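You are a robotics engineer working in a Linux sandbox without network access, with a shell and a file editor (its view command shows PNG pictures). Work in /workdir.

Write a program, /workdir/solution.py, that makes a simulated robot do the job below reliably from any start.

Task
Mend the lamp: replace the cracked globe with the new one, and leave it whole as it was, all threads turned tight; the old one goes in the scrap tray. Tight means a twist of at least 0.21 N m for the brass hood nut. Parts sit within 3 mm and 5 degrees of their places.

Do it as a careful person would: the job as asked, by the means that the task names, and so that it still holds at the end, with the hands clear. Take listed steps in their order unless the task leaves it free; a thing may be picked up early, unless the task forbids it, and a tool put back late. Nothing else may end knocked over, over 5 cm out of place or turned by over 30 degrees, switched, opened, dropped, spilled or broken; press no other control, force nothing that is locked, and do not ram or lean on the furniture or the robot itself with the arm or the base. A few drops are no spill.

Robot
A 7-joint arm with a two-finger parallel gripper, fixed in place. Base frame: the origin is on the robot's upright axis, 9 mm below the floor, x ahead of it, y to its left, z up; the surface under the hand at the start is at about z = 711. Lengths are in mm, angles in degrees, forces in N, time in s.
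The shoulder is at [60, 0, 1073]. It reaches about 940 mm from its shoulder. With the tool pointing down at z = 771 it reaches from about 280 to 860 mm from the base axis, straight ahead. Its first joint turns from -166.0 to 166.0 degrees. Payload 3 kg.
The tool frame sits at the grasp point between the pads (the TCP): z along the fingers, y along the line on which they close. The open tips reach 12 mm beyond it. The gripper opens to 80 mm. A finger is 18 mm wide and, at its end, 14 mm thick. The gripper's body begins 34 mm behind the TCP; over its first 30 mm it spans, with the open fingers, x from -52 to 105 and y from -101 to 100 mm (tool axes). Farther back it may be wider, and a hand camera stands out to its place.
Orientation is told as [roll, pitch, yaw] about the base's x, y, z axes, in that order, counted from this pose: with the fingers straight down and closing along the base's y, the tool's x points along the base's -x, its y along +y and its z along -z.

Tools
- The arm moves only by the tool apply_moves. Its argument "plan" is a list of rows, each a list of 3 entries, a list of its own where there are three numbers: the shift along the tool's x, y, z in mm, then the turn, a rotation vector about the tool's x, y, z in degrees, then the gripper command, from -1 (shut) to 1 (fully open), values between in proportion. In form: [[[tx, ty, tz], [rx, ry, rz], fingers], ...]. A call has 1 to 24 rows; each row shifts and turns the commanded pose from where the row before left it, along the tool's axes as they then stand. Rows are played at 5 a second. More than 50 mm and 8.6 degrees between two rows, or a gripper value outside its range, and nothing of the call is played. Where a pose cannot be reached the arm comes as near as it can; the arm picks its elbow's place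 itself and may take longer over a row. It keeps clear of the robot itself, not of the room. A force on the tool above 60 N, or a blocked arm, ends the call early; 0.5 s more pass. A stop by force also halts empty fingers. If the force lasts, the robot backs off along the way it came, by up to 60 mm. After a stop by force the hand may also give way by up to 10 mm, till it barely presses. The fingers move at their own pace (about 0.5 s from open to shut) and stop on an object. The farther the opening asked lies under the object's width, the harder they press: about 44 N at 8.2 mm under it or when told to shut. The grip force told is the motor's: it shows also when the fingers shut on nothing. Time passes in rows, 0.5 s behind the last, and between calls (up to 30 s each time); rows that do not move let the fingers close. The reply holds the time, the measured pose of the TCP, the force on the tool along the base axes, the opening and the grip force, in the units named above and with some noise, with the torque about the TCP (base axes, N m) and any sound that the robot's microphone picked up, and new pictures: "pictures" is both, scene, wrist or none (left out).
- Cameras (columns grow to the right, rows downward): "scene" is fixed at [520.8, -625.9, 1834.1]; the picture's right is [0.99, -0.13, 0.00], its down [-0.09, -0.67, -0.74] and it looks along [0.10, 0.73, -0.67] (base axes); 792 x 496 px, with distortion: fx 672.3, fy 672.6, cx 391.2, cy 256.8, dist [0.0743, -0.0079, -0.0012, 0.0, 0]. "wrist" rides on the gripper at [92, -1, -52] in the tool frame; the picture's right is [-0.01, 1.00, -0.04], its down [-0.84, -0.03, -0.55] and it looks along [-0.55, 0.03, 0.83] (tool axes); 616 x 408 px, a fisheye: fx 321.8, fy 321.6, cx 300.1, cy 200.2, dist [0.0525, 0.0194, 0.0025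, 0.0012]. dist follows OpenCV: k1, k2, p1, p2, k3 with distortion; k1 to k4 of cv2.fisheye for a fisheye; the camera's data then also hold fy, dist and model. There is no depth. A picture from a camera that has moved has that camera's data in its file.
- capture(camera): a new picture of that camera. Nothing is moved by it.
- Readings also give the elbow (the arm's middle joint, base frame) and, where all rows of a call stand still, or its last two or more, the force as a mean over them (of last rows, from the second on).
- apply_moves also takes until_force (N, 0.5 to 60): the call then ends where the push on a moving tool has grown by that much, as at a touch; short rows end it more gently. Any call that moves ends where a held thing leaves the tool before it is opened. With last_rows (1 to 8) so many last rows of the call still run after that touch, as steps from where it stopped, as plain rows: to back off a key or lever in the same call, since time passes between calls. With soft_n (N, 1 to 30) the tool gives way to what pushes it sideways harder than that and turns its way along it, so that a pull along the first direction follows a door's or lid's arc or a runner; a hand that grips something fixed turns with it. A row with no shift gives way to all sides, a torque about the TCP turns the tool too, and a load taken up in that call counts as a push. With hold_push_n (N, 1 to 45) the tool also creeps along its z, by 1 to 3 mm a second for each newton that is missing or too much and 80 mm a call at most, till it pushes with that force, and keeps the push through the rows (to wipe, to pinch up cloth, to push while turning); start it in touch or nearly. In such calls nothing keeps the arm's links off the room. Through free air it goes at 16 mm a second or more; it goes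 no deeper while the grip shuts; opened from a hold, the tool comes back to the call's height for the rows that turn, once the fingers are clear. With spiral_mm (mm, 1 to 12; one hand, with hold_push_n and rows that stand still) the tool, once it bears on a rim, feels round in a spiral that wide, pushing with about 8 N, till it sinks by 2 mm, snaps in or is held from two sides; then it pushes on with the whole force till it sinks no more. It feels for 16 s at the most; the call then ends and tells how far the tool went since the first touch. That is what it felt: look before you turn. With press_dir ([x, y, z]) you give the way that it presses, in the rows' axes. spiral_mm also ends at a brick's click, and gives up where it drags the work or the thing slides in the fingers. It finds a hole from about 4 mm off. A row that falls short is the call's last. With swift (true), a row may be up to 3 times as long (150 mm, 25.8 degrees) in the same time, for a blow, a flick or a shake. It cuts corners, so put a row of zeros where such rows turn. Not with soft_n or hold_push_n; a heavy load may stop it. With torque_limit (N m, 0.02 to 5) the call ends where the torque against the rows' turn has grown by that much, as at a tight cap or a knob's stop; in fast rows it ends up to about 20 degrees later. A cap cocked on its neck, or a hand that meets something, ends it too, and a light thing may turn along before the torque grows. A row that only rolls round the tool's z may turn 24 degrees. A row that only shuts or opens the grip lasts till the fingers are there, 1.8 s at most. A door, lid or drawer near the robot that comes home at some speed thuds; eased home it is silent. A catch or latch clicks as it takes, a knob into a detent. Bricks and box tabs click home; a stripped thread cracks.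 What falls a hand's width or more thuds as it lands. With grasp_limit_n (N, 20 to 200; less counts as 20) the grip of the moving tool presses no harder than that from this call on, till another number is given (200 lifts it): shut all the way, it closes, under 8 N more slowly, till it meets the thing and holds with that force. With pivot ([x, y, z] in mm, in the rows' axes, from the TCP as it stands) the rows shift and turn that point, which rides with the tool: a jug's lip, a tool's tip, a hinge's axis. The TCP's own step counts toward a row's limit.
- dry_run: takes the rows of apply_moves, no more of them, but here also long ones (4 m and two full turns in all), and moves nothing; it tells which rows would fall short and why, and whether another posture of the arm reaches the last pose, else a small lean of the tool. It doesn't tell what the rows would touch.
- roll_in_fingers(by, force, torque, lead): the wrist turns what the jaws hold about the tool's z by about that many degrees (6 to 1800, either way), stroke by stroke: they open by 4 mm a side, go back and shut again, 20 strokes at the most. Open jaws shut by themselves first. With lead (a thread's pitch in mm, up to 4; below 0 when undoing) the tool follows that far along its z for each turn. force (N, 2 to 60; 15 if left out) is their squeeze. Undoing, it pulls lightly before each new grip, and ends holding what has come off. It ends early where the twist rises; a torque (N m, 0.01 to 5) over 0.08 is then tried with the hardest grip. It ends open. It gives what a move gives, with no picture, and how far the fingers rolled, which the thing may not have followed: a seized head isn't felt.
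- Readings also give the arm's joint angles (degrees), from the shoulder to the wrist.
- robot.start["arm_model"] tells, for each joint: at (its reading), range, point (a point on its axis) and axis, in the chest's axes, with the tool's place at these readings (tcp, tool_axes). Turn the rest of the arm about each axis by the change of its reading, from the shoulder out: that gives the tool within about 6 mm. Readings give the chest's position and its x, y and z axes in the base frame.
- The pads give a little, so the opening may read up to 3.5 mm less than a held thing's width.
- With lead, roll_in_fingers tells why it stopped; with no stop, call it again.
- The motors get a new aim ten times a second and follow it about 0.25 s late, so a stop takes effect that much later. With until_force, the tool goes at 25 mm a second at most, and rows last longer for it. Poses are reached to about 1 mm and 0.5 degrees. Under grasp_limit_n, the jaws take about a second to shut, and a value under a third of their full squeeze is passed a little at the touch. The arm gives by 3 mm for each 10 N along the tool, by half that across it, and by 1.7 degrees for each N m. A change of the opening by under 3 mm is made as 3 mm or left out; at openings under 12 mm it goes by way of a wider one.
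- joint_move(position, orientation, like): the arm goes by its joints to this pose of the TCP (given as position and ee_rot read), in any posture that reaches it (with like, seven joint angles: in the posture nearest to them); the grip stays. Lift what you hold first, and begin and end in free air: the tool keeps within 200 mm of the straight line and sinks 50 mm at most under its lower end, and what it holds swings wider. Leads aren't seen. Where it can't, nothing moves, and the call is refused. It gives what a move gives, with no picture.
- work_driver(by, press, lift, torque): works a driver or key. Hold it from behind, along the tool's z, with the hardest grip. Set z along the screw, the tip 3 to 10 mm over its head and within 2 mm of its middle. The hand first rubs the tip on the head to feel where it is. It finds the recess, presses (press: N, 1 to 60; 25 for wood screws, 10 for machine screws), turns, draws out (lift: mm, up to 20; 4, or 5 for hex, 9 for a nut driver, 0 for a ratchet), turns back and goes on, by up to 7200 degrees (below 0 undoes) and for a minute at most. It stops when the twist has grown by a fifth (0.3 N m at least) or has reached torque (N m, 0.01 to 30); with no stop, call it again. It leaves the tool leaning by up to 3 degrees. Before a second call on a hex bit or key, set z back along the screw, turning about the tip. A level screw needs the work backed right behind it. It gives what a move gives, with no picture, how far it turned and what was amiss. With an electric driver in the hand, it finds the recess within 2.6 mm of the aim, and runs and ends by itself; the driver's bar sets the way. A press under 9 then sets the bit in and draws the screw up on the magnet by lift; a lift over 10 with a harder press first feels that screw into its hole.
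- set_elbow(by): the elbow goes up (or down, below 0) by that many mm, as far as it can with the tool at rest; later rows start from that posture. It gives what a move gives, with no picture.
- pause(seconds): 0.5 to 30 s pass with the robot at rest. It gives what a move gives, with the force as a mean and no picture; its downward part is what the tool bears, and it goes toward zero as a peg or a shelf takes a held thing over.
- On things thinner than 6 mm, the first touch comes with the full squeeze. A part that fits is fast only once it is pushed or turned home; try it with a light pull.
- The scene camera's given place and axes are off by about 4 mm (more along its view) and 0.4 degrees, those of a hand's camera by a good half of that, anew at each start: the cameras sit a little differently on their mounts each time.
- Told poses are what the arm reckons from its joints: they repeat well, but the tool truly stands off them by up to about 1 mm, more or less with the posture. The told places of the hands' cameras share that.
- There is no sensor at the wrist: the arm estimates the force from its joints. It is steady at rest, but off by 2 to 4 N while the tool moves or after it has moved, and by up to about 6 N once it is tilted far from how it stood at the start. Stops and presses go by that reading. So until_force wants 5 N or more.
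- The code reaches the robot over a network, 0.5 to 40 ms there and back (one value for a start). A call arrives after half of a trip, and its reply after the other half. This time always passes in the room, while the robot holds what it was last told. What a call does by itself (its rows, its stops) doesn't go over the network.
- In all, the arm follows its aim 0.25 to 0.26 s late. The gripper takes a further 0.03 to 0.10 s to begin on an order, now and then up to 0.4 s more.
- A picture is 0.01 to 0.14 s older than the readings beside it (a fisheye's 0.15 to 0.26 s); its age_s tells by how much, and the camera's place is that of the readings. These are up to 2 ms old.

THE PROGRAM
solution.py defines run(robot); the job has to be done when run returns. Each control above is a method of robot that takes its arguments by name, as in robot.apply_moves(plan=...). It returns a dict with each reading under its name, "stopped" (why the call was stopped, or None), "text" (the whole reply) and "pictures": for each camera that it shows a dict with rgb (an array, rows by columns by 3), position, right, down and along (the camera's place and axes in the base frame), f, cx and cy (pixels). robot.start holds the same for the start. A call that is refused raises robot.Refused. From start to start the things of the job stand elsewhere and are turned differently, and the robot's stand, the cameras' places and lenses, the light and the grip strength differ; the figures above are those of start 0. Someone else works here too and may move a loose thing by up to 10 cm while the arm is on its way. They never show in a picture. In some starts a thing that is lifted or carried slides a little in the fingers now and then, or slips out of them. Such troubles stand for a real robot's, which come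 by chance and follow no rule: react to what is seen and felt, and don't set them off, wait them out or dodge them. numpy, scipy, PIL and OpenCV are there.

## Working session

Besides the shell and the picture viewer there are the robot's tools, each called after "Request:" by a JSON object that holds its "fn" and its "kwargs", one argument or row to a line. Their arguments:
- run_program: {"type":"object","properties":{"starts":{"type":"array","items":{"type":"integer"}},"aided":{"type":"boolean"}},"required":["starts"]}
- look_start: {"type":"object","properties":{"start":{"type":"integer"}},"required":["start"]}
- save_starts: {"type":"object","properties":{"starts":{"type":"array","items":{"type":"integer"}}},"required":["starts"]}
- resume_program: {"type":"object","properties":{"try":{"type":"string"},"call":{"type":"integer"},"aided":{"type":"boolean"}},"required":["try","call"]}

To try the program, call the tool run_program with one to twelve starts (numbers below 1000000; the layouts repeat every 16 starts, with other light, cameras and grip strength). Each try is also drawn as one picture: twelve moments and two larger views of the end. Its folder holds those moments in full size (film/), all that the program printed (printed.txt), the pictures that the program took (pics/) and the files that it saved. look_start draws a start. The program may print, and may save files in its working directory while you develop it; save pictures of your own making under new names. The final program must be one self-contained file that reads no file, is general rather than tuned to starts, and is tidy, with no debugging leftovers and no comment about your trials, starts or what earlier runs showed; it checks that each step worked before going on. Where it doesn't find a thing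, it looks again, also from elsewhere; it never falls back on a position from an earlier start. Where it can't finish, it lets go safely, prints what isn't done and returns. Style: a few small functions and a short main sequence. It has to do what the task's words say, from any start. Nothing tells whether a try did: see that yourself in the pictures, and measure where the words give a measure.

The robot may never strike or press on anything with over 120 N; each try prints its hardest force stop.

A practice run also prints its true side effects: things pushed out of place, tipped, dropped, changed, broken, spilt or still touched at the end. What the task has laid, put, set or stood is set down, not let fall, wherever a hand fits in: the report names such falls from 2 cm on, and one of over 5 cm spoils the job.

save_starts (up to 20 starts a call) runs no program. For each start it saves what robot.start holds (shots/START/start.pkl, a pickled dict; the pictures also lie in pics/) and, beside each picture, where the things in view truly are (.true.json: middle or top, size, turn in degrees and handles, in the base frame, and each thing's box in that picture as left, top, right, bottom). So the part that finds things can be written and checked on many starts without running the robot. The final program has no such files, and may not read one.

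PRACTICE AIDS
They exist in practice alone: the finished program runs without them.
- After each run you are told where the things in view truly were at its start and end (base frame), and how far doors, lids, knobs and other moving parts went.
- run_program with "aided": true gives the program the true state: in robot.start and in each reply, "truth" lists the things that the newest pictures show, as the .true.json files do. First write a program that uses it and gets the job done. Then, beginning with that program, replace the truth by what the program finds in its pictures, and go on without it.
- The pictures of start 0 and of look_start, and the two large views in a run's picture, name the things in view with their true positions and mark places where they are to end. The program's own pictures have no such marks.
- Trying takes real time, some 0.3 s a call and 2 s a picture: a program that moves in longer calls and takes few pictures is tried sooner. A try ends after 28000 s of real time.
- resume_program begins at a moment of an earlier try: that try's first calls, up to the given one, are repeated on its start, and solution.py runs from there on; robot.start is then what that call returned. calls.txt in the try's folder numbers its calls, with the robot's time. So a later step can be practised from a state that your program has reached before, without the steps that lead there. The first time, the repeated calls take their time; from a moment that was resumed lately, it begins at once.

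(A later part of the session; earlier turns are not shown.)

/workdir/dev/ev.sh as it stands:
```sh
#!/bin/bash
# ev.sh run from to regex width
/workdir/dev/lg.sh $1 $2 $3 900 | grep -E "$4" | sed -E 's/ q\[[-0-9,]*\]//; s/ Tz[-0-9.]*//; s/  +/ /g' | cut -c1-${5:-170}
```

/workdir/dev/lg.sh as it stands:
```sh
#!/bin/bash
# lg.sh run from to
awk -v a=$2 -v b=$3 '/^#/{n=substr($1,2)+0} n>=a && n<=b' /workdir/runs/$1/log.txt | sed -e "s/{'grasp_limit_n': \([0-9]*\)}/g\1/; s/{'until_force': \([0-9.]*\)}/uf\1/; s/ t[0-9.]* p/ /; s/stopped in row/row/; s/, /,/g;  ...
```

```bash
cd /workdir/dev && sed -n 1,470p full.py
```

```text
"""Mend the camping lamp: swap its cracked globe for the new one and scrap the old one.

Units are mm, degrees, N and N m. The lamp's parts are round, so each is found by matching the outlines
of a few cylinders against the pictures. Heights are measured and checked by touch.
"""
from contextlib import suppress
from dataclasses import dataclass, replace
from operator import itemgetter

import cv2
import numpy as np
from numpy.linalg import norm
from scipy.spatial.transform import Rotation

UP = np.array([0.0, 0.0, 1.0])

# Hues, as the first two channels of View.colour give them.
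RED, BRASS, BLUE, GLASS = (2.6, 0.1), (1.2, 1.6), (-0.85, -0.3), (-0.5, -0.1)

# The lamp's proportions as cylinders (radius, foot, top) above the table; its width and height are measured.
TANK = [(53.4, 18.5, 62.3)]
GLOBE = [(26, 123, 196), (26, 196, 196)]
HOOD = [(39.7, 190, 192), (17, 204, 216.3)]
NUT = [(12.6, 220.7, 233)]
BULK = [(60, 0, 20), (55, 0, 75), (48, 0, 112), (37, 0, 132), (16, 0, 196), (5, 0, 228)]
LAMP_HEIGHT, ROD_HEIGHT = 233.5, 227.5
THREAD_LENGTH, THREAD_PITCH = 5.3, 1.0
TRAY_FLOOR, TRAY_RIM = 4, 36

TIP, PALM = 12, 34               # the finger tips reach beyond the TCP, the palm stands behind it
FIRM, LIGHT = 200, 20            # grip limits
LEANS = range(-55, 45, 5)        # of the hand, to stand a fallen part up or to get close to the lamp
STROKE = (-60, 140)              # the yaws, from the lamp's bearing, between which the nut is turned
STROKE_LEAD = THREAD_PITCH * (STROKE[1] - STROKE[0]) / 360
TWIST_AIM, TWIST_LEAST = 0.42, 0.27
SEEN = 0.4                       # the least score of a thing that is really there
TRIES = 10


class Mishap(Exception):
    """A step went wrong, and may be tried again."""


class Stuck(Exception):
    """A step cannot be done."""


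# ---------------------------------------------------------------- geometry

def unit(vector):
    return vector / (norm(vector, axis=-1, keepdims=True) + 1e-9)


def grid(*ranges):
    return np.stack(np.meshgrid(*ranges, indexing="ij"), -1).reshape(-1, len(ranges)).astype(float)


def square(centre, half, step):
    """A level grid of places."""
    return centre + grid(np.arange(-half, half, step), np.arange(-half, half, step), [0])


def at(point, z):
    return np.array([point[0], point[1], z])


def apart(a, b):
    """Horizontal distance."""
    return np.hypot(a[..., 0] - b[..., 0], a[..., 1] - b[..., 1])


def direction(heading, tilt=90.0):
    """The unit vector that is tilted from upright toward a heading."""
    heading, tilt = np.radians(np.broadcast_arrays(heading, tilt))
    return np.stack([np.cos(heading) * np.sin(tilt), np.sin(heading) * np.sin(tilt), np.cos(tilt)], -1)


def heading_of(vector):
    return np.degrees(np.arctan2(vector[1], vector[0]))


def angle(a, b):
    return np.degrees(np.arccos(np.clip(a @ b, -1, 1)))


def tool_axes(pose):
    """A pose is the TCP (3 values), the swing of the fingers out of plumb (2) and the yaw."""
    turn = Rotation.from_rotvec(at(pose[3:], 0), degrees=True) * Rotation.from_rotvec(pose[5] * UP, degrees=True)
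    return turn.as_matrix() * [-1, 1, -1]


def scaled(shape, wide, tall, origin=0.0):
    return [(radius * wide, (foot - origin) * tall, (top - origin) * tall) for radius, foot, top in shape]


def outline(eye, centre, axis, radius, half, samples):
    """Points on a cylinder's outline as seen from the eye, and the way out of it at each."""
    along = np.sum((eye - centre) * axis, -1, keepdims=True)
    across = eye - centre - along * axis
    graze = np.arccos(np.minimum(1, radius / norm(across, axis=-1, keepdims=True)))
    arc, side = (np.linspace(-1, 1, 2 * n + 1)[1::2, None] for n in (samples, samples // 2))
    ends = [np.where(end * along > half, np.pi + arc * (np.pi - graze), arc * graze) for end in (-1, 1)]
    turn = np.concatenate(ends + [graze + 0 * side, -graze + 0 * side], 1, dtype=np.float32)
    level = np.concatenate([0 * arc - 1, 0 * arc + 1, side, side])
    radial = np.cos(turn) * unit(across) + np.sin(turn) * np.cross(axis, unit(across))
    return centre + radius * radial + level * half * axis, unit(radial + np.trunc(level) * axis)


# ---------------------------------------------------------------- seeing

class View:
    """A picture and its camera. colour holds two log ratios, which shade leaves alone, and a little brightness."""

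    def __init__(self, picture, shift=(0, 0, 0)):
        self.lens = picture
        self.axes = np.array([picture["right"], picture["down"], picture["along"]], float).T
        self.eye = picture["position"] + self.axes @ shift
        self.light = np.log(cv2.GaussianBlur(np.float32(picture["rgb"]), (0, 0), 0.7) + 10)
        self.colour = self.light @ np.float32([[2, 0, 0.08], [-2, 1, 0.08], [0, -1, 0.08]])

    def project(self, points):
        lens = self.lens
        x, y, z = np.moveaxis(np.float32((points - self.eye) @ self.axes), -1, 0)
        side = np.sqrt(x * x + y * y) + 1e-6
        ray, terms = np.minimum(np.arctan2(side, z), 1.4), lens["dist"][:4]
        if lens["model"] != "fisheye":
            ray, terms = np.tan(np.minimum(ray, 0.9)), terms[:2]
        gain = ray * np.polyval(np.float32([*terms[::-1], 1]), ray * ray) / side
        return np.float32(np.stack([lens["cx"] + lens["f"] * gain * x, lens["cy"] + lens["fy"] * gain * y], -1))

    def read(self, image, points):
        """The image's values where a table of points appears; NaN outside the picture."""
        return np.concatenate([cv2.remap(image, self.project(points[first:first + 30000]), None, cv2.INTER_LINEAR,
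                                         borderValue=(np.nan,) * 3) for first in range(0, len(points), 30000)])

    def contrast(self, hue, inside, outside):
        """How much nearer to the hue the inside points are. Without a hue, any change that is alike all round."""
        inner, outer = self.read(self.colour, inside), self.read(self.colour, outside)
        if hue:
            return norm(outer[..., :2] - np.float32(hue), axis=-1) - norm(inner[..., :2] - np.float32(hue), axis=-1)
        change = inner - outer
        usual = unit(np.nansum(change / (norm(change, axis=-1, keepdims=True) + 0.05), 1, keepdims=True))
        return np.sum(change * usual, -1)

    def match(self, hue, shape, centre, axis, blur, samples=10):
        """For each pose, how clearly the hue begins at the shape's outline: from -1 to 1."""
        centre, axis, scores = np.reshape(centre, (-1, 1, 3)), np.reshape(axis, (-1, 1, 3)), []
        for radius, foot, top in shape:
            middle = centre + axis * (foot + top) / 2
            points, outward = outline(self.eye, middle, axis, radius, (top - foot) / 2, samples)
            band = outward * (blur + 1.3 * norm(middle - self.eye, axis=-1, keepdims=True) / self.lens["f"])
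            step = self.contrast(hue, points - band, points + band) - 0.04
            scores.append(np.nan_to_num(step / (abs(step) + 0.3 / (1 + 3 * blur)), nan=-0.2).mean(1))
        return np.mean(scores, 0)


@dataclass(eq=False)
class Part:
    name: str
    hue: tuple
    shape: list           # cylinders about its centre
    tilts: tuple          # at which it can rest
    height: float
    width: float          # where it is gripped
    hold: float           # the TCP's height over its centre
    seat: np.ndarray      # its centre on the lamp
    centre: np.ndarray    # None while its place is unknown
    axis: np.ndarray

    @property
    def radius(self):
        return self.shape[0][0]

    def depth(self, axis):
        """How far the part reaches below its centre."""
        return abs(axis[..., 2]) * self.height / 2 + np.hypot(axis[..., 0], axis[..., 1]) * self.radius

    def match(self, views, centre, axis, blur):
        """How sharply each pose fits."""
        return np.sort([view.match(self.hue, self.shape, centre, axis, blur) for view in views], 0)[-3:].mean(0)

    def shows(self, views, centre, axis, slack=0.12):
        """How much of the main outline shows in each pose, in the views that hide it least."""
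        scores = [view.match(self.hue, self.shape[:1], centre, axis, slack * self.radius, 6) for view in views]
        return np.sort(scores, 0)[-3:].mean(0)

    def wrong_way_round(self, view, centre, axis):
        """For the nut, which can rest on either end: a dark hole shows in its open end only."""
        radius, foot, top = self.shape[0]
        closed, across = (view.eye - centre) @ axis > 0, unit(np.cross(axis, view.eye - centre))
        patch = grid(*[np.linspace(-0.4, 0.4, 9) * radius] * 2) @ [across, np.cross(axis, across)]
        light = view.read(view.light[..., 1], (centre + axis * (top if closed else foot) + patch)[None])
        return 180 in self.tilts and closed != (np.median(light) - np.percentile(light, 10) < 0.12)


def lamp_parts(base, wide, tall):
    """The nut, the hood, the cracked globe and the new globe of a lamp of this size."""
    def part(name, hue, shape, tilts, foot, top, width, grip, seated=True):
        middle = (foot + top) / 2
        seat = base + UP * middle * tall
        return Part(name, hue, scaled(shape, wide, tall, middle), tilts, (top - foot) * tall, width * wide,
                    grip - middle * tall, seat, seat if seated else None, UP)
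    over_rod = ROD_HEIGHT * tall + 2 - PALM
    return (part("nut", BRASS, NUT, (0, 90, 180), 216.3, LAMP_HEIGHT, 26, 216.3 * tall + TIP + 3),
            part("hood", RED, HOOD, (0,), 190, 216.3, 34, 203.3 * tall + TIP + 1),
            part("cracked globe", None, GLOBE, (0, 90), 123, 196, 52, over_rod),
            part("new globe", GLASS, GLOBE, (0, 90), 123, 196, 52, over_rod, seated=False))


def refine(score, guess, spread, blur, rounds=14):
    """Cross-entropy search for the values with the best score; the blur shrinks as it closes in."""
    random, values, cover = np.random.default_rng(0), np.array(guess, float), np.diag(np.square(spread))
    for fade in np.linspace(1, 0, rounds) ** 2:
        trials = random.multivariate_normal(values, cover, 32 * len(values))
        best = trials[np.argsort(-score(trials, blur * fade))[:4 * len(values)]]
        cover = 0.3 * cover + 0.7 * (best - values).T @ (best - values) / len(best)
        values = best.mean(0)
    return values, score(values[None], 0)[0]


def guess_lamp(views, hand):
    """The place below the hand's level at which a red tank and a red hood show best in all views."""
    places = grid(np.arange(-300, 950, 20), np.arange(-900, 901, 20), hand[2] - np.arange(280, 650, 20))
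    places = places[abs(np.hypot(places[:, 0], places[:, 1]) - 650) < 320]
    aside, high, sign = np.array([[-35, 45, 1], [35, 45, 1], [0, 35, 1], [-22, 197, 1], [22, 197, 1],
                                  [-80, 45, -1], [80, 45, -1], [-60, 197, -1], [60, 197, -1]]).T
    score = 0
    for view in views:
        red = np.clip((view.colour[..., 0] - 0.9) / 0.6, 0, 1)
        across = unit(np.cross(places - view.eye, UP))[:, None]
        score += np.nan_to_num(view.read(red, places[:, None] + aside[:, None] * across + high[:, None] * UP)) @ sign
    return np.median(places[score > score.max() - 0.3], 0)


def fit_lamp(views, guess, spread, blur):
    """Fit the lamp's base (3 values), its width and height factors, and the camera's shift on its mount (3)."""
    def score(trials, blur):
        wide, tall = trials.T[3:5, :, None, None]
        return np.mean([view.match(hue, scaled(shape[:1], wide, tall), trials[:, :3] - trials[:, 5:] @ view.axes.T,
                                   UP, blur)
                        for view in views for hue, shape in ((RED, TANK), (RED, HOOD), (None, NUT))], 0)
    values, _ = refine(score, [*guess, 0, 0, 0], spread, blur, rounds=24)
    DBG("lamp", values, _, score(values[None], blur / 3)[0])
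    if score(values[None], blur / 3)[0] < SEEN:
        raise Mishap("the lamp does not show")
    return values


def fit_resting(views, part, place):
    """Fit a part that stands or lies near a place on a level surface: how well it shows, its centre and its axis."""
    def pose(trials):
        axis = direction(trials[..., 2], trials[..., 3])
        return np.stack([trials[..., 0], trials[..., 1], place[2] + part.depth(axis)], -1), axis
    fits = []
    for heading, tilt in [(0, tilt) for tilt in part.tilts] + [(90, 90), (180, 90), (270, 90)] * (90 in part.tilts):
        values, sharp = refine(lambda trials, blur: part.match(views, *pose(trials), blur),
                               [*place[:2], heading, tilt], [8, 8, 30, 0], 0.25 * part.radius)
        shown = part.shows(views, *pose(values))[0]
        fits.append((sharp + 0.3 * shown - 0.15 * part.wrong_way_round(views[-1], *pose(values)), shown, *pose(values)))
    DBG("fit", part.name, *max(fits, key=itemgetter(0))[2:], np.array([f[0] for f in fits]), max(fits, key=itemgetter(0))[1])
    return max(fits, key=itemgetter(0))[1:]


def scan_table(views, part, places):
    """The poses in which a part seems to rest at any of the places, best first."""
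    score, fits = part.shows(views, places + UP * part.height / 2, UP, 0.35), []
    for _ in range(5):
        place = places[score.argmax()]
        score[apart(places, place) < 3 * part.radius] = -1
        fits.append(fit_resting(views, part, place))
    fits.sort(key=itemgetter(0), reverse=True)
    return [(centre, axis) for shown, centre, axis in fits if shown > SEEN and apart(places, centre).min() < 8]


def find_tray(views, near):
    """The corners of the blue tray that stands near a place, or None."""
    cells = square(near + UP * TRAY_RIM / 2, 520, 4).reshape(260, 260, 3)
    unlike = np.array([norm(view.read(view.colour, cells)[..., :2] - BLUE, axis=-1) for view in views])
    blue = 3 * np.sum(unlike < 0.55, 0) > np.sum(np.isfinite(unlike), 0)
    blue = cv2.morphologyEx(np.uint8(blue), cv2.MORPH_OPEN, np.ones((3, 3)))
    patches = cv2.findContours(blue, cv2.RETR_EXTERNAL, cv2.CHAIN_APPROX_SIMPLE)[0]
    for patch in sorted(patches, key=cv2.contourArea, reverse=True):
        box = cv2.minAreaRect(np.float32(cells[patch[:, 0, 1], patch[:, 0, 0], :2]))
        if 90 < min(box[1]) and max(box[1]) < 200:
            DBG("tray", np.array(box[0]), np.array(box[1]))
            return np.array([at(corner, near[2]) for corner in cv2.boxPoints(box)])
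    return None


def card_columns(views, places, inward):
    """Columns (x, y, radius, top) that cover the standing leaflet, which leans away from the robot."""
    lines, votes = places[:, None] + np.arange(0, 130, 10)[:, None] * inward, []
    for view in views:
        blue = view.light[..., 2]
        paper = (blue > np.median(blue) + 0.35) & (norm(view.colour[..., :2], axis=-1) < 0.45)
        paper = cv2.morphologyEx(np.float32(paper), cv2.MORPH_OPEN, np.ones((2, 2)))
        votes.append(view.read(cv2.morphologyEx(paper, cv2.MORPH_CLOSE, np.ones((35, 35))), lines) > 0.5)
    card = np.sum(votes, 0) >= 2
    return [(x, y, 10, z + 23 * row.sum()) for (x, y, z), row in zip(places, card) if row[0]]


# ---------------------------------------------------------------- moving

class Arm:
    """Moves the arm. aim is the commanded pose, held the width of what the fingers carry."""

    def __init__(self, robot):
        self.robot, self.reading = robot, robot.start
        self.shoulder = np.add(robot.start["chest position"], robot.start["arm_model"]["point"][0])
        self.aim, self.lean, self.fingers, self.held = self.measured(), 0, 1.0, 0

    @property
    def position(self):
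        return np.array(self.reading["position"], float)

    def bearing(self, point):
        return heading_of(point[:3] - self.shoulder)

    def wound(self, point, yaw):
        """The same yaw, counted within the range of the last joint."""
        least = self.bearing(point) - 135
        return least + (yaw - least) % 360

    def measured(self):
        turn = Rotation.from_euler("xyz", self.reading["ee_rot"], degrees=True)
        swing = unit(np.cross(UP, turn.apply(UP))) * angle(UP, turn.apply(UP))
        yaw = (Rotation.from_rotvec(-swing, degrees=True) * turn).as_rotvec(degrees=True)[2]
        return np.array([*self.position, *swing[:2], self.wound(self.position, yaw)])

    def wrist(self, pose):
        along = tool_axes(pose)[:, 2]
        inward = self.shoulder - pose[:3]
        return pose[:3] - 207 * along + 88 * unit(inward - (inward @ along) * along)

    def pose(self, point, yaw, lean=0):
        """The fingers lean toward the yaw as asked, and outward as far as it takes to reach the point."""
        pose = np.array([*point[:3], *lean * direction(yaw - 90)[:2], self.wound(point, yaw)])
        for _ in range(90):
            if norm(self.wrist(pose) - self.shoulder) < 715:
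                break
            pose[3:5] += 0.5 * direction(self.bearing(point) - 90)[:2]
        return pose

    def rows(self, count, *goals):
        """Rows that lead through the goals, so many to each."""
        legs = np.linspace([self.aim, *goals[:-1]], goals, count + 1, axis=1)
        poses, rows = np.vstack([self.aim, *legs[:, 1:]]), []
        for last, pose in zip(poses, poses[1:]):
            back = tool_axes(last).T
            turn = Rotation.from_matrix(back @ tool_axes(pose)).as_rotvec(degrees=True)
            rows.append([*np.round([back @ (pose - last)[:3], turn], 5).tolist(), self.fingers])
        return rows

    def reaches(self, *poses):
        return "fall short" not in self.robot.dry_run(plan=self.rows(8, *poses))["text"]

    def play(self, rows, **options):
        """Play rows; whether they ended early, which is a mishap unless an option asks for it."""
        self.reading = self.robot.apply_moves(plan=rows, **options)
        stop = self.reading["stopped"] or ("out of reach" if "out of reach" in self.reading["text"] else "")
        slipped = self.held and self.reading["grip_width"] < self.held - 6
        if stop and "until_force" in options and apart(self.aim, self.position) < 3:
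            self.aim[2] = self.position[2]
        elif stop or slipped:
            self.aim = self.measured()
        if slipped:
            self.held = 0
            raise Mishap("it slipped out of the fingers")
        if stop and not options:
            raise Mishap(f"the arm stopped: {stop}")
        return bool(stop)

    def move(self, point, yaw=None, lean=None, step=35, **options):
        """Go along a straight line; whether a touch ended it."""
        self.lean = self.lean if lean is None else lean
        goal = self.pose(point, self.aim[5] if yaw is None else yaw, self.lean)
        shift, swing, spin = map(norm, np.split(goal - self.aim, [3, 5]))
        rows = self.rows(int(max(shift / step, (swing + spin) / (8 if shift + swing else 20))) + 1, goal)
        self.aim = goal
        return any(self.play(rows[first:first + 24], **options) for first in range(0, len(rows), 24))

    def lift(self, by, **options):
        return self.move(self.aim[:3] + by * UP, **options)

    def grip(self, width, force=FIRM):
        self.fingers, self.held = float(np.clip(width / 40 - 1, -1, 1)), 0
        self.play(self.rows(3, self.aim), grasp_limit_n=force)
        return self.reading["grip_width"]

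    def grasp(self, least, most):
        found = self.grip(least - 25)
        if not least - 6 < found < most + 4:
            raise Mishap("the fingers missed it")
        self.held = found

    def touch(self, lowest):
        """Go down till the hand rests on something or is at the lowest level; its height then."""
        for _ in range(60):
            touched = self.move(at(self.aim, min(lowest, self.aim[2])), step=3, until_force=6)
            self.lift(-3)
            if self.position[2] > self.aim[2] + 1.6 or not touched:
                break
        level = self.position[2]
        self.move(at(self.aim, level))
        return level

    def comes_free(self):
        """Pull lightly at what is gripped; if it stays fast, ease off again."""
        rest, level = self.aim[:3], self.position[2]
        for pull, rise in ((4, 0.7), (8, 4)):
            self.move(at(rest, level + pull), step=2)
            if self.position[2] < level + rise:
                self.move(rest)
                return False
        return True


def hand_points(opening):
    """Points on the fingers and between them, on the gripper's body and on the camera, in the tool's frame."""
    return np.vstack([grid((-9, 9), np.linspace(-1, 1, 9) * (opening / 2 + 14), (TIP,)),
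                      grid((-32, 0, 32), np.linspace(-102, 102, 9), (-PALM, -90)),
                      grid((-52,), np.linspace(-50, 50, 5), (-47, -90)),
                      grid((55, 78, 100), (-25, 0, 25), (-50,)), grid((112,), (-25, 0, 25), (-64, -90))])


# ---------------------------------------------------------------- the job

class Job:
    """What is known of the table, and the steps of the work."""

    def __init__(self, robot):
        self.robot, self.arm = robot, Arm(robot)
        self.home, self.camera_shift = self.arm.position, np.zeros(3)
        self.card, self.tray = [], None
        self.carried, self.load = None, np.array([0 * UP, -UP])  # its centre and axis in the tool's frame
        self.failed = []  # the hand's poses at mishaps

    def set_lamp(self, values):
        self.base, self.size, self.camera_shift = values[:3], values[3:5], values[5:]
        self.table, self.bearing = values[2], self.arm.bearing(values)
        self.parts = self.nut, self.hood, self.old, self.new = lamp_parts(self.base, *self.size)

    # ------------------------------------------------------------ looking

    def look(self, camera="wrist"):
        self.robot.pause(seconds=0.5)  # pictures lag behind the arm
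        return View(self.robot.capture(camera=camera)["pictures"][camera], self.camera_shift * (camera == "wrist"))

    def survey(self, place):
        """Three views of a place from high up, and the scene camera's."""
        arm, views = self.arm, []
        bearing, distance = arm.bearing(place), np.clip(apart(place, arm.shoulder) - 200, 330, 700)
        middle = at(arm.shoulder, self.home[2]) + distance * direction(bearing)
        arm.move(at(arm.aim, self.home[2]))
        for aside in (0, 180, -180):
            point = middle + aside * direction(bearing + 90)
            if arm.reaches(arm.pose(point, bearing)):
                arm.move(point, bearing, 0)
            views.append(self.look())
        return views + [self.look("scene")]

    def map_table(self, views):
        self.tray, places = find_tray(views, self.base), square(self.base, 450, 18)
        places = places[(apart(places, self.base) > 120) & (self.inside_tray(places) < -30)]
        self.card = card_columns(views[:3], places, -direction(self.bearing))
        for pose in scan_table(views, self.new, self.hiding_places(self.new, self.base))[:1]:
            self.new.centre, self.new.axis = pose

    def measure_lamp(self, place):
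        """Fit the lamp from afar and from all round, then once more with its top and the table found by touch."""
```

```bash
cd /workdir/dev && sed -n 470,900p full.py; cat logwrap.py
```

```text
        """Fit the lamp from afar and from all round, then once more with its top and the table found by touch."""
        far, near = self.survey(place), []
        self.set_lamp(fit_lamp(far[:3], [*guess_lamp(far, self.home), 1, 1], [12, 12, 12, .05, .05, 0, 0, 0], 12))
        for yaw in self.bearing + np.array([-80, 170, 85, 0]):
            self.travel(self.base - 15 * (direction(self.bearing) + direction(yaw)), yaw)
            near.append(self.look())
        self.set_lamp(fit_lamp(near, [*self.base, *self.size], [6, 6, 0, .03, .02, 2, 2, 2], 8))
        self.map_table(far)
        top = self.top() + self.feel(self.nut, 25)
        self.travel(*self.free_spot(self.nut), gap=50)
        table = self.arm.touch(self.table - 25) - TIP
        self.set_lamp(fit_lamp(near, [*at(self.base, table), self.size[0], (top - table) / LAMP_HEIGHT],
                               [3, 3, 0, .02, 0, 2, 2, 2], 5))
        self.map_table(far)

    def find_lamp(self):
        views = [View(picture) for picture in self.robot.start["pictures"].values()]
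        for turn in (None, 0, -50, 50, -100):
            try:
                if turn is not None:
                    views = self.survey(self.arm.shoulder + 600 * direction(self.arm.bearing(self.home) + turn))
                return self.measure_lamp(guess_lamp(views, self.home))
            except Mishap as mishap:
                print(f"Looking again: {mishap}.")
        raise Stuck("the lamp was not found")

    def lookouts(self):
        """Surveys of ever more of the table: the place looked at and the views."""
        for out, aside in ((0, 0), (-200, 0), (200, 0), (-150, 330), (-150, -330)):
            place = self.base + out * direction(self.bearing) + aside * direction(self.bearing + 90)
            yield place, self.survey(place)

    def hiding_places(self, part, near):
        """The places on the table at which the part might be. The tray's blue would pass for the new globe's."""
        places = square(near, 440, 4 + part.radius / 7)
        places = places[(apart(places, self.base) < 620) & (apart(places, self.arm.shoulder) < 950)]
        places = self.clear_of_others(part, places, part.radius - 14)
        return places[self.inside_tray(places) < 0] if part is self.new else places

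    def sight(self, part, views, least=SEEN / 2):
        """Look again at a part on the table; whether it shows, in which case its pose is fitted anew."""
        self.arm.grip(80)
        view = self.look()
        _, centre, axis = fit_resting(views + [view], part, at(part.centre, self.table))
        DBG("close", part.name, part.shows([view], centre, axis)[0])
        if part.shows([view], centre, axis)[0] < least:
            return False
        views.append(view)
        part.centre, part.axis = centre, axis
        return True

    def approach(self, part):
        """Come down over a part on the table, sighting it on the way; whether it is there to be taken."""
        views = []
        for back, gap, least in ((70, np.inf, SEEN), (0, 50, SEEN / 2)):
            grasp = self.best_grasp(part, [0]) or self.best_grasp(part, LEANS)
            if not grasp:
                return False
            point, yaw, lean = grasp
            self.travel(point - back * direction(yaw), yaw, 0 if back else lean, gap)
            seen = self.sight(part, views, least)
        return seen

    def search(self, part):
        """Find a part anew: on the lamp by touch, or else on the table."""
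        proud = self.feel(part)
        if proud > -3:
            part.centre, part.axis = part.seat + proud * UP, UP
            return
        for place, views in self.lookouts():
            for part.centre, part.axis in scan_table(views, part, self.hiding_places(part, place))[:3]:
                if self.approach(part):
                    return
        part.centre = None
        raise Stuck(f"the {part.name} is nowhere within sight and reach")

    # ------------------------------------------------------------ keeping clear

    def top(self):
        return self.table + LAMP_HEIGHT * self.size[1]

    def on_lamp(self, part):
        return apart(part.centre, self.base) < 1

    def inside_tray(self, places):
        """How far each place lies inside the tray's rim."""
        if self.tray is None:
            return np.full(len(places), -np.inf)
        return np.array([cv2.pointPolygonTest(np.float32(self.tray[:, :2]), place[:2], True) for place in places])

    def obstacles(self, part):
        """Columns (x, y, radius, top) round the robot's stand and all on the table but the part."""
        columns = self.card + [(*self.arm.shoulder[:2], 260, self.arm.shoulder[2] - 320)]
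        columns += [(*self.base[:2], radius, self.table + top) for radius, _, top in scaled(BULK, *self.size)]
        columns += [(*other.centre[:2], other.radius + other.height / 4 * (1 - abs(other.axis[2])),
                     other.centre[2] + other.depth(other.axis))
                    for other in self.parts if other is not part and other.centre is not None]
        if self.tray is not None:
            rim = np.linspace(self.tray, np.roll(self.tray, 1, 0), 16).reshape(-1, 3)
            columns += [(x, y, 4, self.table + TRAY_RIM) for x, y, _ in rim]
        return np.array(columns)

    def clear_of_others(self, part, places, margin):
        for column in self.obstacles(part):
            places = places[apart(places, column) > column[2] + margin]
        return places

    def room(self, pose, hand, columns):
        """How far the hand and the wrist stay from the columns; below zero if they would meet the table."""
        axes, wrist = tool_axes(pose), self.arm.wrist(pose)
        joints = [pose[:3] - 140 * axes[:, 2], pose[:3] - 220 * axes[:, 2], wrist,
                  wrist + 75 * direction(self.arm.bearing(pose) + 90)]
        points = np.vstack([pose[:3] + hand @ axes.T, joints])
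        radii = np.repeat([0, 55], [len(hand), len(joints)])
        if min(points[:, 2] - radii) < self.table + 2:
            return -1
        beside, above = apart(points[:, None], columns) - columns[:, 2], points[:, 2:] - columns[:, 3]
        return min(np.hypot(beside.clip(0), above.clip(0)).min(1) - radii)

    def choose(self, part, options):
        """Of the options (cost, point, yaw, leans), the cheapest that has room and is in reach, or None."""
        arm, hand, columns, rated = self.arm, hand_points(part.width + 20), self.obstacles(part), []
        for cost, point, yaw, *leans in options:
            poses = [arm.pose(point, yaw, lean) for lean in leans]
            room = min(self.room(pose, hand, columns) for pose in poses)
            wound = poses[0][5] - arm.bearing(point)
            cost += 40 * sum(np.all(abs(failed - poses[0]) < (25, 25, 45, 8, 8, 25)) for failed in self.failed)
            if room > 2 and -105 < wound < 195:
                rated.append((cost + 0.05 * abs(wound) + 400 / min(room, 45), (point, yaw, leans[0]), poses))
        for cost, (point, yaw, lean), poses in sorted(rated, key=itemgetter(0))[:200]:
            if arm.reaches(arm.pose(at(point, self.cruise()), yaw, lean), *poses):
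                DBG("choose", round(cost), point, round(yaw), lean, len(poses), round(self.room(poses[0], hand, columns)))
                return point, yaw, lean
        DBG("choose nothing of", len(rated))
        return None

    def best_grasp(self, part, leans):
        """A part that has fallen over is taken with a lean, so that the hand can stand it up afterwards."""
        lying, options = abs(part.axis[2]) < 0.5, []
        for turn, lean in grid(range(0, 360, 10), leans):
            yaw, axis, point = heading_of(part.axis) + turn, part.axis, part.centre + (not lying) * part.hold * UP
            askew = lying * abs((turn + 90) % 180 - 90)
            if lying or lean:
                point[2] = max(point[2] + 3 * (not lying), self.table + TIP + 6)
            if lying and part is self.new:
                axis = axis * np.sign(axis @ direction(yaw))
                point += (part.height / 2 - 16) * axis * (not askew)
            if askew <= 20 or part is self.nut:
                cost = abs(lean) if askew or part is self.old else angle(axis, direction(yaw, -lean))
                options.append((cost + 60 * (cost > 1) + askew + 250 * (askew > 0), point, yaw, lean))
        return self.choose(part, options)

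    def set_down_options(self, part, place, cost=0.0):
        """Ways to rest the held part at a place: upright, or else with room to take it again with a lean."""
        for yaw, lean in grid(self.arm.bearing(place) + np.arange(-90, 181, 30), [0] if self.plumb() else LEANS):
            offset, axis = self.load @ tool_axes(self.arm.pose(place, yaw, lean)).T
            point, tilt = place + part.depth(axis) * UP - offset, angle(axis, UP)
            point[2] = max(point[2], place[2] + TIP + 5)
            unsteady = abs(tilt - 90 * round(tilt / 90))
            if unsteady < 28 and tilt < 45:
                yield cost + 3 * unsteady, point, yaw, lean
            elif unsteady < 28:
                yield cost + 3 * unsteady + tilt + 60, point, yaw, lean, -45
                yield cost + 3 * unsteady + tilt + 160, point, yaw, lean

    def free_spot(self, part):
        """How to set the held part down, best on the robot's side of the lamp."""
        distance, turn = grid((160, 210, 260), range(-140, 141, 20)).T
        places = self.clear_of_others(part, self.base - distance[:, None] * direction(self.bearing + turn), 70)
        best = self.base - 120 * direction(self.bearing)
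        spot = self.choose(part, [option for place in places if 390 < apart(place, self.arm.shoulder) < 750
                                  for option in self.set_down_options(part, place, 0.04 * apart(place, best))])
        if not spot:
            raise Stuck(f"there is no room to set the {part.name} down")
        return spot

    def plumb(self):
        """Whether the held part's axis lies along the fingers."""
        return angle(self.load[1], -UP) < 2

    def cruise(self):
        """The level at which the hand and what it holds pass over the lamp."""
        hanging = self.carried.hold + self.carried.height / 2 if self.arm.held else 0
        return self.top() + max(50, hanging + 20)

    def rise(self):
        if self.arm.aim[2] < self.cruise() - 1:
            self.arm.move(at(self.arm.aim, self.cruise()))

    def travel(self, point, yaw, lean=0, gap=np.inf):
        """Go to the gap above a point: straight if the hand is nearly there, or else by way of the cruise level."""
        arm, end = self.arm, at(point, min(point[2] + gap, self.cruise()))
        if np.any(abs(arm.pose(end, yaw, lean) - arm.aim) > (12, 12, np.inf, 12, 12, 15)):
            self.rise()
            arm.move(at(point, self.cruise()), yaw, lean)
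        if not np.allclose(arm.aim, arm.pose(end, yaw, lean)):
            arm.move(end, yaw, lean)

    # ------------------------------------------------------------ taking and putting

    def feel(self, part, below=4):
        """How far the part's top stands above its place on the lamp, by touch."""
        level = part.seat[2] + part.height / 2 + TIP
        self.travel(part.seat, self.bearing)
        self.arm.grip(part.width - 13)
        proud = self.arm.touch(level - below) - level
        DBG("feel", part.name, proud)
        self.rise()
        return proud

    def take(self, part):
        arm = self.arm
        if part.centre is None or not (self.on_lamp(part) or self.approach(part)):
            self.search(part)
        grasp = (part.centre + part.hold * UP, self.bearing, 0) if self.on_lamp(part) else self.best_grasp(part, LEANS)
        if not grasp:
            raise Mishap("there is no room for the hand")
        self.travel(*grasp, gap=50)
        arm.grip(part.width + 20)
        if arm.move(*grasp, step=5, until_force=12) and arm.position[2] > grasp[0][2] + 8:
            raise Mishap("the fingers met something on their way down")
        if part is self.nut and self.on_lamp(part):
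            self.unscrew()
        arm.grasp(part.width if abs(part.axis[2]) > 0.5 else min(part.width, part.height), part.width)
        self.load = np.array([part.centre - grasp[0], part.axis]) @ tool_axes(arm.aim)
        if part is self.new and self.load[1, 2] > 0:
            self.load[1] *= -1  # a globe may stand on either end
        self.carried, part.centre = part, None
        arm.lift(part.height + 25, step=6)

    def set_down(self, part, point, yaw, lean):
        self.travel(point, yaw, lean, gap=85)
        if not -10 < self.arm.touch(point[2] - 10) - point[2] < 22:
            self.tray = None
            raise Mishap("it did not come to rest where it should")
        offset, axis = self.load @ tool_axes(self.arm.aim).T
        part.axis = direction(heading_of(axis), 90 * round(angle(axis, UP) / 90))
        part.centre = at(point + offset, self.table + part.depth(part.axis))
        self.let_go(part)

    def let_go(self, part):
        self.arm.grip(part.width + 20)
        self.arm.lift(50, step=10)

    def park(self, part):
        self.set_down(part, *self.free_spot(part))
        if self.plumb() and not self.sight(part, []):
            raise Mishap("it does not show where it was set down")

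    def look_into_tray(self):
        """Look at the tray from above, following it if it has been moved; the views."""
        lookouts = self.lookouts()
        for _ in range(TRIES):
            if self.tray is None:
                place, views = next(lookouts, (self.base, []))
                self.tray = find_tray(views, place) if views else None
                continue
            middle, views = at(self.tray.mean(0), self.table), []
            for yaw in self.arm.bearing(middle) + np.array([-25, 25]):
                self.travel(middle - 40 * direction(yaw), yaw)
                views.append(self.look())
            self.tray = find_tray(views, middle)
            if self.tray is not None and apart(self.tray.mean(0), middle) < 25:
                return views
        raise Stuck("the scrap tray was not found")

    def in_tray(self, part):
        """Whether the sooty globe shows in the tray, against whose blue it has a warm hue."""
        views = self.look_into_tray()
        places = square(self.tray.mean(0) + TRAY_FLOOR * UP, 70, 4)
        return bool(scan_table(views, replace(part, hue=BRASS), places[self.inside_tray(places) > part.radius]))

    def scrap(self, part):
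        if self.tray is None or not self.plumb():
            self.look_into_tray()
        spot = self.choose(part, self.set_down_options(part, self.tray.mean(0) + TRAY_FLOOR * UP))
        if not spot:
            raise Stuck("the scrap tray is out of reach")
        self.set_down(part, *spot)
        if not self.in_tray(part):
            raise Mishap("it does not show in the tray")

    def lower_onto_lamp(self, part, yaw, proud=0.0):
        """Lower the held part over the rod till it rests. It may have slid a little in the fingers."""
        level = part.seat[2] + part.hold + proud
        self.travel(part.seat, yaw)
        high = self.arm.touch(level - 5) - level
        DBG("high", part.name, high)
        if high > 9:
            raise Mishap("it does not go down into its place")

    def seat(self, part):
        self.lower_onto_lamp(part, self.bearing)
        self.let_go(part)
        if abs(self.feel(part)) > 2:
            raise Mishap("it does not sit right")
        part.centre, part.axis = part.seat, UP

    # ------------------------------------------------------------ the nut

    def regrip_nut(self, proud, yaw):
        """Open the fingers and bring them round the nut, which stands so far above its place."""
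        self.arm.grip(self.nut.width + 16)
        self.arm.move(self.nut.seat + (self.nut.hold + np.clip(proud, 0, THREAD_LENGTH)) * UP)
        self.arm.move(self.arm.aim, self.bearing + yaw)

    def unscrew(self):
        for stroke in range(24):
            self.regrip_nut(self.nut.centre[2] - self.nut.seat[2] + stroke * STROKE_LEAD, STROKE[0])
            self.arm.grip(0)
            self.arm.move(self.arm.aim, self.bearing + STROKE[1])
            if self.arm.comes_free():
                return
        raise Mishap("it does not come off the rod")

    def twist(self):
        """Turn a little further; the torque about the rod."""
        self.arm.move(self.arm.aim, self.arm.aim[5] - 3)
        return self.arm.reading["wrist_torque"][2]

    def tighten(self):
        """Turn the nut in small steps with a firm grip; the highest twist that it bore, as a mean of six readings."""
        self.regrip_nut(0, 110)
        idle = np.mean([self.twist() for _ in range(12)])
        self.arm.grip(0)
        twists, borne = [], 0.0
        while len(twists) < 40 and borne < TWIST_AIM:
            twists.append(self.twist() - idle)
            borne = max(borne, sum(twists[-6:]) / 6)
        DBG("twists", idle, borne, np.array(twists))
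        self.let_go(self.nut)
        return borne

    def screw_on(self, nut):
        arm = self.arm
        self.lower_onto_lamp(nut, self.bearing + STROKE[1], THREAD_LENGTH)
        arm.lift(-2)
        arm.move(arm.aim, self.bearing + STROKE[0])
        arm.lift(1)
        if arm.comes_free():
            raise Mishap("its thread did not catch")
        proud = THREAD_LENGTH - STROKE_LEAD
        for _ in range(3):
            for level in np.arange(proud, -2 * STROKE_LEAD, -STROKE_LEAD):
                self.regrip_nut(level, STROKE[1])
                arm.grip(0, LIGHT)
                arm.move(arm.aim, self.bearing + STROKE[0])
            twist, proud = self.tighten(), self.feel(nut)
            if abs(proud) < 1.5 and twist > TWIST_LEAST:
                return
        raise Mishap("it does not run down") if abs(proud) >= 1.5 else Stuck(f"the nut bore only {twist:.2f} N m")

    # ------------------------------------------------------------ whole steps

    def bring(self, part, put):
        """Take a part and put it somewhere. After a mishap, or if it hangs askew, it is set down and taken anew."""
        for _ in range(TRIES):
            try:
                if self.arm.held:
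                    self.park(part)
                self.take(part)
                if self.plumb() or part is self.old:
                    return put(part)
            except Mishap as mishap:
                print(f"Trying the {part.name} again: {mishap}.")
                part.centre = None
                self.failed.append(self.arm.measured())
                if not self.arm.held:
                    self.arm.grip(part.width + 20)
        raise Stuck(f"the {part.name} could not be put in its place")

    def discard(self, part):
        """Bring a part to the tray; one that has slipped into it where the fingers cannot follow is left there."""
        try:
            self.bring(part, self.scrap)
        except Stuck:
            if self.arm.held or not self.in_tray(part):
                raise

    def stand_back(self):
        """Set down whatever is still held, and take the hand well clear."""
        arm = self.arm
        with suppress(Mishap, Stuck):
            if arm.held:
                self.park(self.carried)
        with suppress(Mishap):
            if arm.held:
                arm.touch(self.table)
            arm.grip(min(80, arm.reading["grip_width"] + 20))
            arm.move(at(arm.aim, self.home[2]))


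def run(robot):
    job = Job(robot)
    steps = [("find the lamp", job.find_lamp),
             ("take off the nut", lambda: job.bring(job.nut, job.park)),
             ("take off the hood", lambda: job.bring(job.hood, job.park)),
             ("scrap the cracked globe", lambda: job.discard(job.old)),
             ("fit the new globe", lambda: job.bring(job.new, job.seat)),
             ("put the hood back", lambda: job.bring(job.hood, job.seat)),
             ("screw the nut tight", lambda: job.bring(job.nut, job.screw_on))]
    for index, (name, step) in enumerate(steps):
        try:
            step()
        except (Mishap, Stuck, robot.Refused) as reason:
            print(f"Stopped, because {reason}. Not done: {', '.join(name for name, _ in steps[index:])}.")
            break
    else:
        print("The lamp is mended, and the cracked globe is in the scrap tray.")
    job.stand_back()


# ---- development only: logs every call, and keeps pictures with the truth ----
import pickle as _pickle, sys as _sys, time as _time, traceback as _tb
np.set_printoptions(precision=2, suppress=True, linewidth=400)
class _Log:
    def __init__(s, robot):
        s._r = robot; s.start = robot.start; s.Refused = robot.Refused; s.pics = []; s.n = 0; s.last = {}; s.lines = []; s.T = {}; s.hook = None
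        s.lines.append('start' + s._keep(robot.start, 'start')); s.T0 = dict(s.T)
    def _keep(s, r, where):
        for c, p in (r.get('pictures') or {}).items():
            q = dict(p); q['png'] = cv2.imencode('.png', q.pop('rgb'))[1]
            s.pics.append(dict(pic=q, cam=c, n=s.n, where=where, truth=r.get('truth'), reading={k: r.get(k) for k in ('position', 'ee_rot', 'grip_width', 'grasp_force')}))
        out = ''
        for t in r.get('truth') or []:
            s.T[t['name']] = t
            k = t['name'] + ('' if 'centre' in t else ' top'); v = ([int(x) for x in t.get('centre', t.get('top'))], int(t['yaw']), t.get('tilt'))
            if s.last.get(k) != v: out += f' |{k} {v}'
            s.last[k] = v
        return out
    def __getattr__(s, name):
        def f(**kw):
            fr = _sys._getframe(1); st = []
            while fr and len(st) < 12 and fr.f_code.co_name != 'run':
                st.append(fr.f_code.co_name); fr = fr.f_back
            where = '>'.join([x for x in st[::-1] if x not in ('play', '<genexpr>', '<listcomp>', 'bring', 'move', 'find_lamp')][-3:])
            if s.hook: s.hook(s, name, kw, st)
            r = getattr(s._r, name)(**kw); s.n += 1
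            if 'position' in r: s.reading = r
            tr = s._keep(r, where)
            skip = ('time', 'position', 'ee_rot', 'ft_force', 'wrist_torque', 'grip_width', 'grasp_force', 'joint', 'elbow', 'chest', 'mean force')
            extra = [l[:200].split('; the commanded')[0].replace('the force on the tool changed by as much as was asked', 'touch') for l in r['text'].split('\n') if not l.startswith(skip)]
            opts = {k: v for k, v in kw.items() if k != 'plan'}
            if name == 'capture': s.lines.append(f"#{s.n} {where} pic{len(s.pics) - 1}{tr}")
            elif name == 'dry_run': s.lines.append(f"#{s.n} dry {r['text'][:100]}")
            else: s.lines.append(f"#{s.n} {where} {opts or ''} t{r.get('time')} p{r.get('position')} {r.get('ee_rot')} F{r.get('ft_force')} Tz{(r.get('wrist_torque') or [0])[-1]} w{r.get('grip_width')}/{r.get('grasp_force')} {extra or ''}{tr} q{[int(q) for q in r.get('joint angles', [])]}")
            return r
        return f
_run = run
_print = print
def run(robot):
    global print, DBG
    log = _Log(robot); t0 = _time.time(); log.hook = globals().get('_hook')
    def print(*a):
        log.lines.append('>> ' + ' '.join(str(x) for x in a) + f' #{log.n}')
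    def DBG(*a):
        log.lines.append('   ' + ' '.join(str(round(float(x), 2) if isinstance(x, (float, np.floating)) else x) for x in a))
    try:
        _run(log)
    except Exception:
        print(_tb.format_exc()[-700:]); raise
    finally:
        open('log.txt', 'w').write('\n'.join(log.lines) + '\n')
        _pickle.dump(log.pics, open('pics.pkl', 'wb'))
        _print([l[3:60] for l in log.lines if l.startswith('>>')][-1:], 'real', round(_time.time() - t0))
```

```bash
cd /workdir/dev && ./lg.sh 023_start128 245 266 260; echo; ./ev.sh 023_start128 266 700 'high nut|choose|fit nut' 150 | head -30
```

```text
#245 take>approach>travel  [503.1,351.4,775.5] [-0.2,-0.1,39.7] F[-0.7,0.9,1.4] Tz0.01 w80.0/0.1  q[22,33,14,121,-18,26,11]
#246 approach>sight>grip g200 [503.0,351.2,775.9] [-0.2,-0.2,39.7] F[-0.6,0.9,1.4] Tz0.01 w80.0/0.1  q[22,33,14,121,-18,26,11]
#247 approach>sight>look {'seconds': 0.5} [503.0,351.2,775.8] [-0.2,-0.2,39.7] F[-0.5,0.9,1.4] Tz0.01 w80.0/0.0  q[22,33,14,121,-18,26,11]
#248 approach>sight>look pic19
   fit nut [502.73 351.21 719.81] [0. 0. 1.] [0.87 0.69 0.7  0.69 0.84 0.84] 0.94
   close nut 0.95
#249 dry every row is in reach
   choose 9 [502.73 351.21 726.2 ] 40 0.0 1 54
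#250 <lambda>>take>travel  [503.0,351.2,775.8] [-0.2,-0.2,39.7] F[-0.5,1.0,1.3] Tz0.0 w80.0/0.1  q[22,33,14,121,-18,26,11]
#251 <lambda>>take>grip g200 [503.0,351.2,775.8] [-0.2,-0.2,39.7] F[-0.6,0.9,1.4] Tz0.0 w46.0/0.0  q[22,33,14,121,-18,26,11]
#252 <lambda>>take uf12 [503.4,352.3,726.5] [-0.2,-0.2,39.7] F[1.0,1.2,2.0] Tz-0.06 w46.0/0.1  q[25,40,11,119,-20,21,13]
#253 take>grasp>grip g200 [503.6,352.0,726.4] [-0.2,-0.2,39.7] F[0.8,1.3,1.9] Tz-0.06 w24.8/55.8  q[25,40,11,119,-20,21,13]
#254 <lambda>>take>lift  [502.7,351.8,769.0] [-0.2,-0.2,39.7] F[-0.3,1.6,-1.1] Tz-0.12 w24.8/56.2  |nut ([501,352,762],-13,0) q[23,34,13,121,-18,25,11]
#255 lower_onto_lamp>travel>rise  [502.8,351.8,995.7] [-0.1,-0.1,39.7] F[0.1,0.5,-1.0] Tz0.09 w24.8/55.8  |nut ([502,351,989],-13,0) q[16,8,22,120,-4,51,1]
#256 screw_on>lower_onto_lamp>travel  [630.7,451.7,995.2] [-0.3,-0.1,177.7] F[-1.9,0.1,0.2] Tz0.04 w24.8/56.4  |nut ([631,452,988],125,0) q[13,41,36,76,-24,69,-127]
#257 screw_on>lower_onto_lamp>touch uf6 [630.8,451.1,954.1] [-0.3,-0.1,178.1] F[0.9,0.9,2.7] Tz-0.1 w24.8/56.1 ['row 17: touch'] |nut ([631,451,947],125,0) q[13,44,35,78,-25,65,-126]
#258 lower_onto_lamp>touch>lift  [630.9,451.3,954.1] [-0.4,0.0,178.1] F[0.2,0.3,7.3] Tz-0.05 w24.8/56.4  |nut ([631,452,947],125,0) q[13,44,35,78,-25,65,-126]
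#259 screw_on>lower_onto_lamp>touch  [630.9,451.3,954.1] [-0.3,-0.1,178.1] F[0.8,0.9,2.5] Tz-0.09 w24.8/55.9  q[13,44,35,78,-25,65,-126]
   high nut 5.93
#260 <lambda>>screw_on>lift  [631.0,451.3,954.1] [-0.3,0.0,178.1] F[0.5,0.6,5.8] Tz-0.07 w24.8/55.6  q[13,44,35,78,-25,65,-126]
#261 <lambda>>screw_on  [630.0,451.2,952.4] [0.0,0.0,-21.5] F[0.0,1.8,0.5] Tz-0.04 w24.8/55.6  |nut ([629,452,945],-74,0) q[37,38,1,79,-1,61,60]
#262 <lambda>>screw_on>lift  [630.4,451.0,953.4] [0.1,0.1,-22.1] F[0.0,1.8,0.1] Tz-0.04 w24.8/55.5  |nut ([629,452,946],-75,0) q[37,38,1,79,0,61,60]
#263 <lambda>>screw_on>comes_free  [630.4,451.0,957.3] [0.1,0.1,-22.0] F[0.5,0.4,0.1] Tz0.1 w24.8/56.2  |nut ([629,452,950],-75,0) q[37,38,1,79,0,62,60]
#264 <lambda>>screw_on>comes_free  [630.3,451.1,960.9] [0.1,0.1,-22.0] F[-0.5,1.5,0.1] Tz-0.22 w24.8/55.6  |nut ([629,452,954],-75,0) q[37,38,1,79,0,62,60]
>> Trying the nut again: its thread did not catch. #264
#265 dry every row is in reach
   choose 10 [503.69 351.91 728.2 ] 38 0.0 1 53
#266 set_down>travel>rise  [630.3,451.1,995.4] [0.1,0.1,-22.0] F[-0.2,1.0,0.9] Tz-0.04 w24.8/55.9  |nut ([629,452,988],-75,0) q[37,36,1,77,0,66,60]

 fit nut [503.88 351.72 719.81] [0. 0. 1.] [0.9 0.86 0.74 0.86 0.71 0.71] 0.95
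 choose 9 [503.88 351.72 726.2 ] 40 0.0 1 53
 fit nut [503.8 350.74 719.81] [0. 0. 1.] [0.85 0.83 0.71 0.83 0.68 0.68] 0.93
 choose 9 [503.8 350.74 726.2 ] 40 0.0 1 53
 fit nut [503.88 351.71 719.81] [0. 0. 1.] [0.87 0.84 0.69 0.84 0.69 0.69] 0.94
 choose 9 [503.88 351.71 726.2 ] 40 0.0 1 53
 high nut 5.93
 choose 10 [503.69 351.91 728.2 ] 38 0.0 1 53
 fit nut [504.04 351.23 719.81] [ 0. -0. 1.] [0.92 0.88 0.75 0.88 0.73 0.73] 0.95
 choose 9 [504.04 351.23 726.2 ] 40 0.0 1 53
 fit nut [503.64 350.42 719.81] [0. 0. 1.] [0.86 0.83 0.71 0.83 0.68 0.68] 0.93
 choose 9 [503.64 350.42 726.2 ] 40 0.0 1 54
 fit nut [503.73 351.07 719.81] [ 0. -0. 1.] [0.87 0.84 0.7 0.84 0.69 0.69] 0.94
 choose 9 [503.73 351.07 726.2 ] 40 0.0 1 53
 high nut 6.03
 choose 10 [503.69 351.91 728.2 ] 38 0.0 1 53
 fit nut [504.27 351.25 719.81] [ 0. -0. 1.] [0.9 0.86 0.74 0.86 0.71 0.71] 0.95
 choose 9 [504.27 351.25 726.2 ] 40 0.0 1 53
 fit nut [504.53 350.4 719.81] [0. 0. 1.] [0.86 0.83 0.71 0.83 0.68 0.68] 0.93
 choose 9 [504.53 350.4 726.2 ] 40 0.0 1 53
 fit nut [504.21 351.24 719.81] [ 0. -0. 1.] [0.87 0.84 0.7 0.84 0.69 0.69] 0.94
 choose 9 [504.21 351.24 726.2 ] 40 0.0 1 53
 high nut 6.03
 choose 10 [503.69 351.91 728.2 ] 38 0.0 1 53
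 fit nut [503.85 351.27 719.81] [0. 0. 1.] [0.9 0.87 0.75 0.87 0.72 0.72] 0.95
 choose 9 [503.85 351.27 726.2 ] 40 0.0 1 53
 fit nut [503.98 350.4 719.81] [0. 0. 1.] [0.86 0.82 0.71 0.82 0.67 0.67] 0.93
 choose 9 [503.98 350.4 726.2 ] 40 0.0 1 54
 fit nut [504.08 351.2 719.81] [0. 0. 1.] [0.87 0.84 0.7 0.84 0.69 0.69] 0.94
 choose 9 [504.08 351.2 726.2 ] 40 0.0 1 53
```

```bash
cd /workdir/dev && for s in 128 129 130 131 132 133 134 135 136 137 138 139; do echo $s $(grep -h 'high nut' ../runs/023_start$s/log.txt | awk '{print $3}' | tr '\n' ' '); done; ls ../runs | tail -40 | tr '\n' ' '
```

```text
128 5.93 5.93 6.03 6.03 6.33 5.43 5.43 6.13 6.63 5.43
129 5.72 -0.68
130 6.05 5.85
131 1.67
132 4.56
133 1.71
134 4.15 4.05 4.15 4.35 3.75 3.75 3.75 3.55 3.95 4.15
135 1.35
136 0.22
137 2.17
138 0.91
139 4.62
017_start127 018_start113 019_start100 019_start101 019_start102 019_start104 019_start105 019_start106 019_start108 019_start110 019_start111 019_start113 019_start115 019_start127 020_start100 021_start102 021_start113 021_start115 021_start118 021_start119 021_start120 021_start121 021_start122 021_start123 021_start124 021_start125 021_start127 022_start118 023_start128 023_start129 023_start130 023_start131 023_start132 023_start133 023_start134 023_start135 023_start136 023_start137 023_start138 023_start139 
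```

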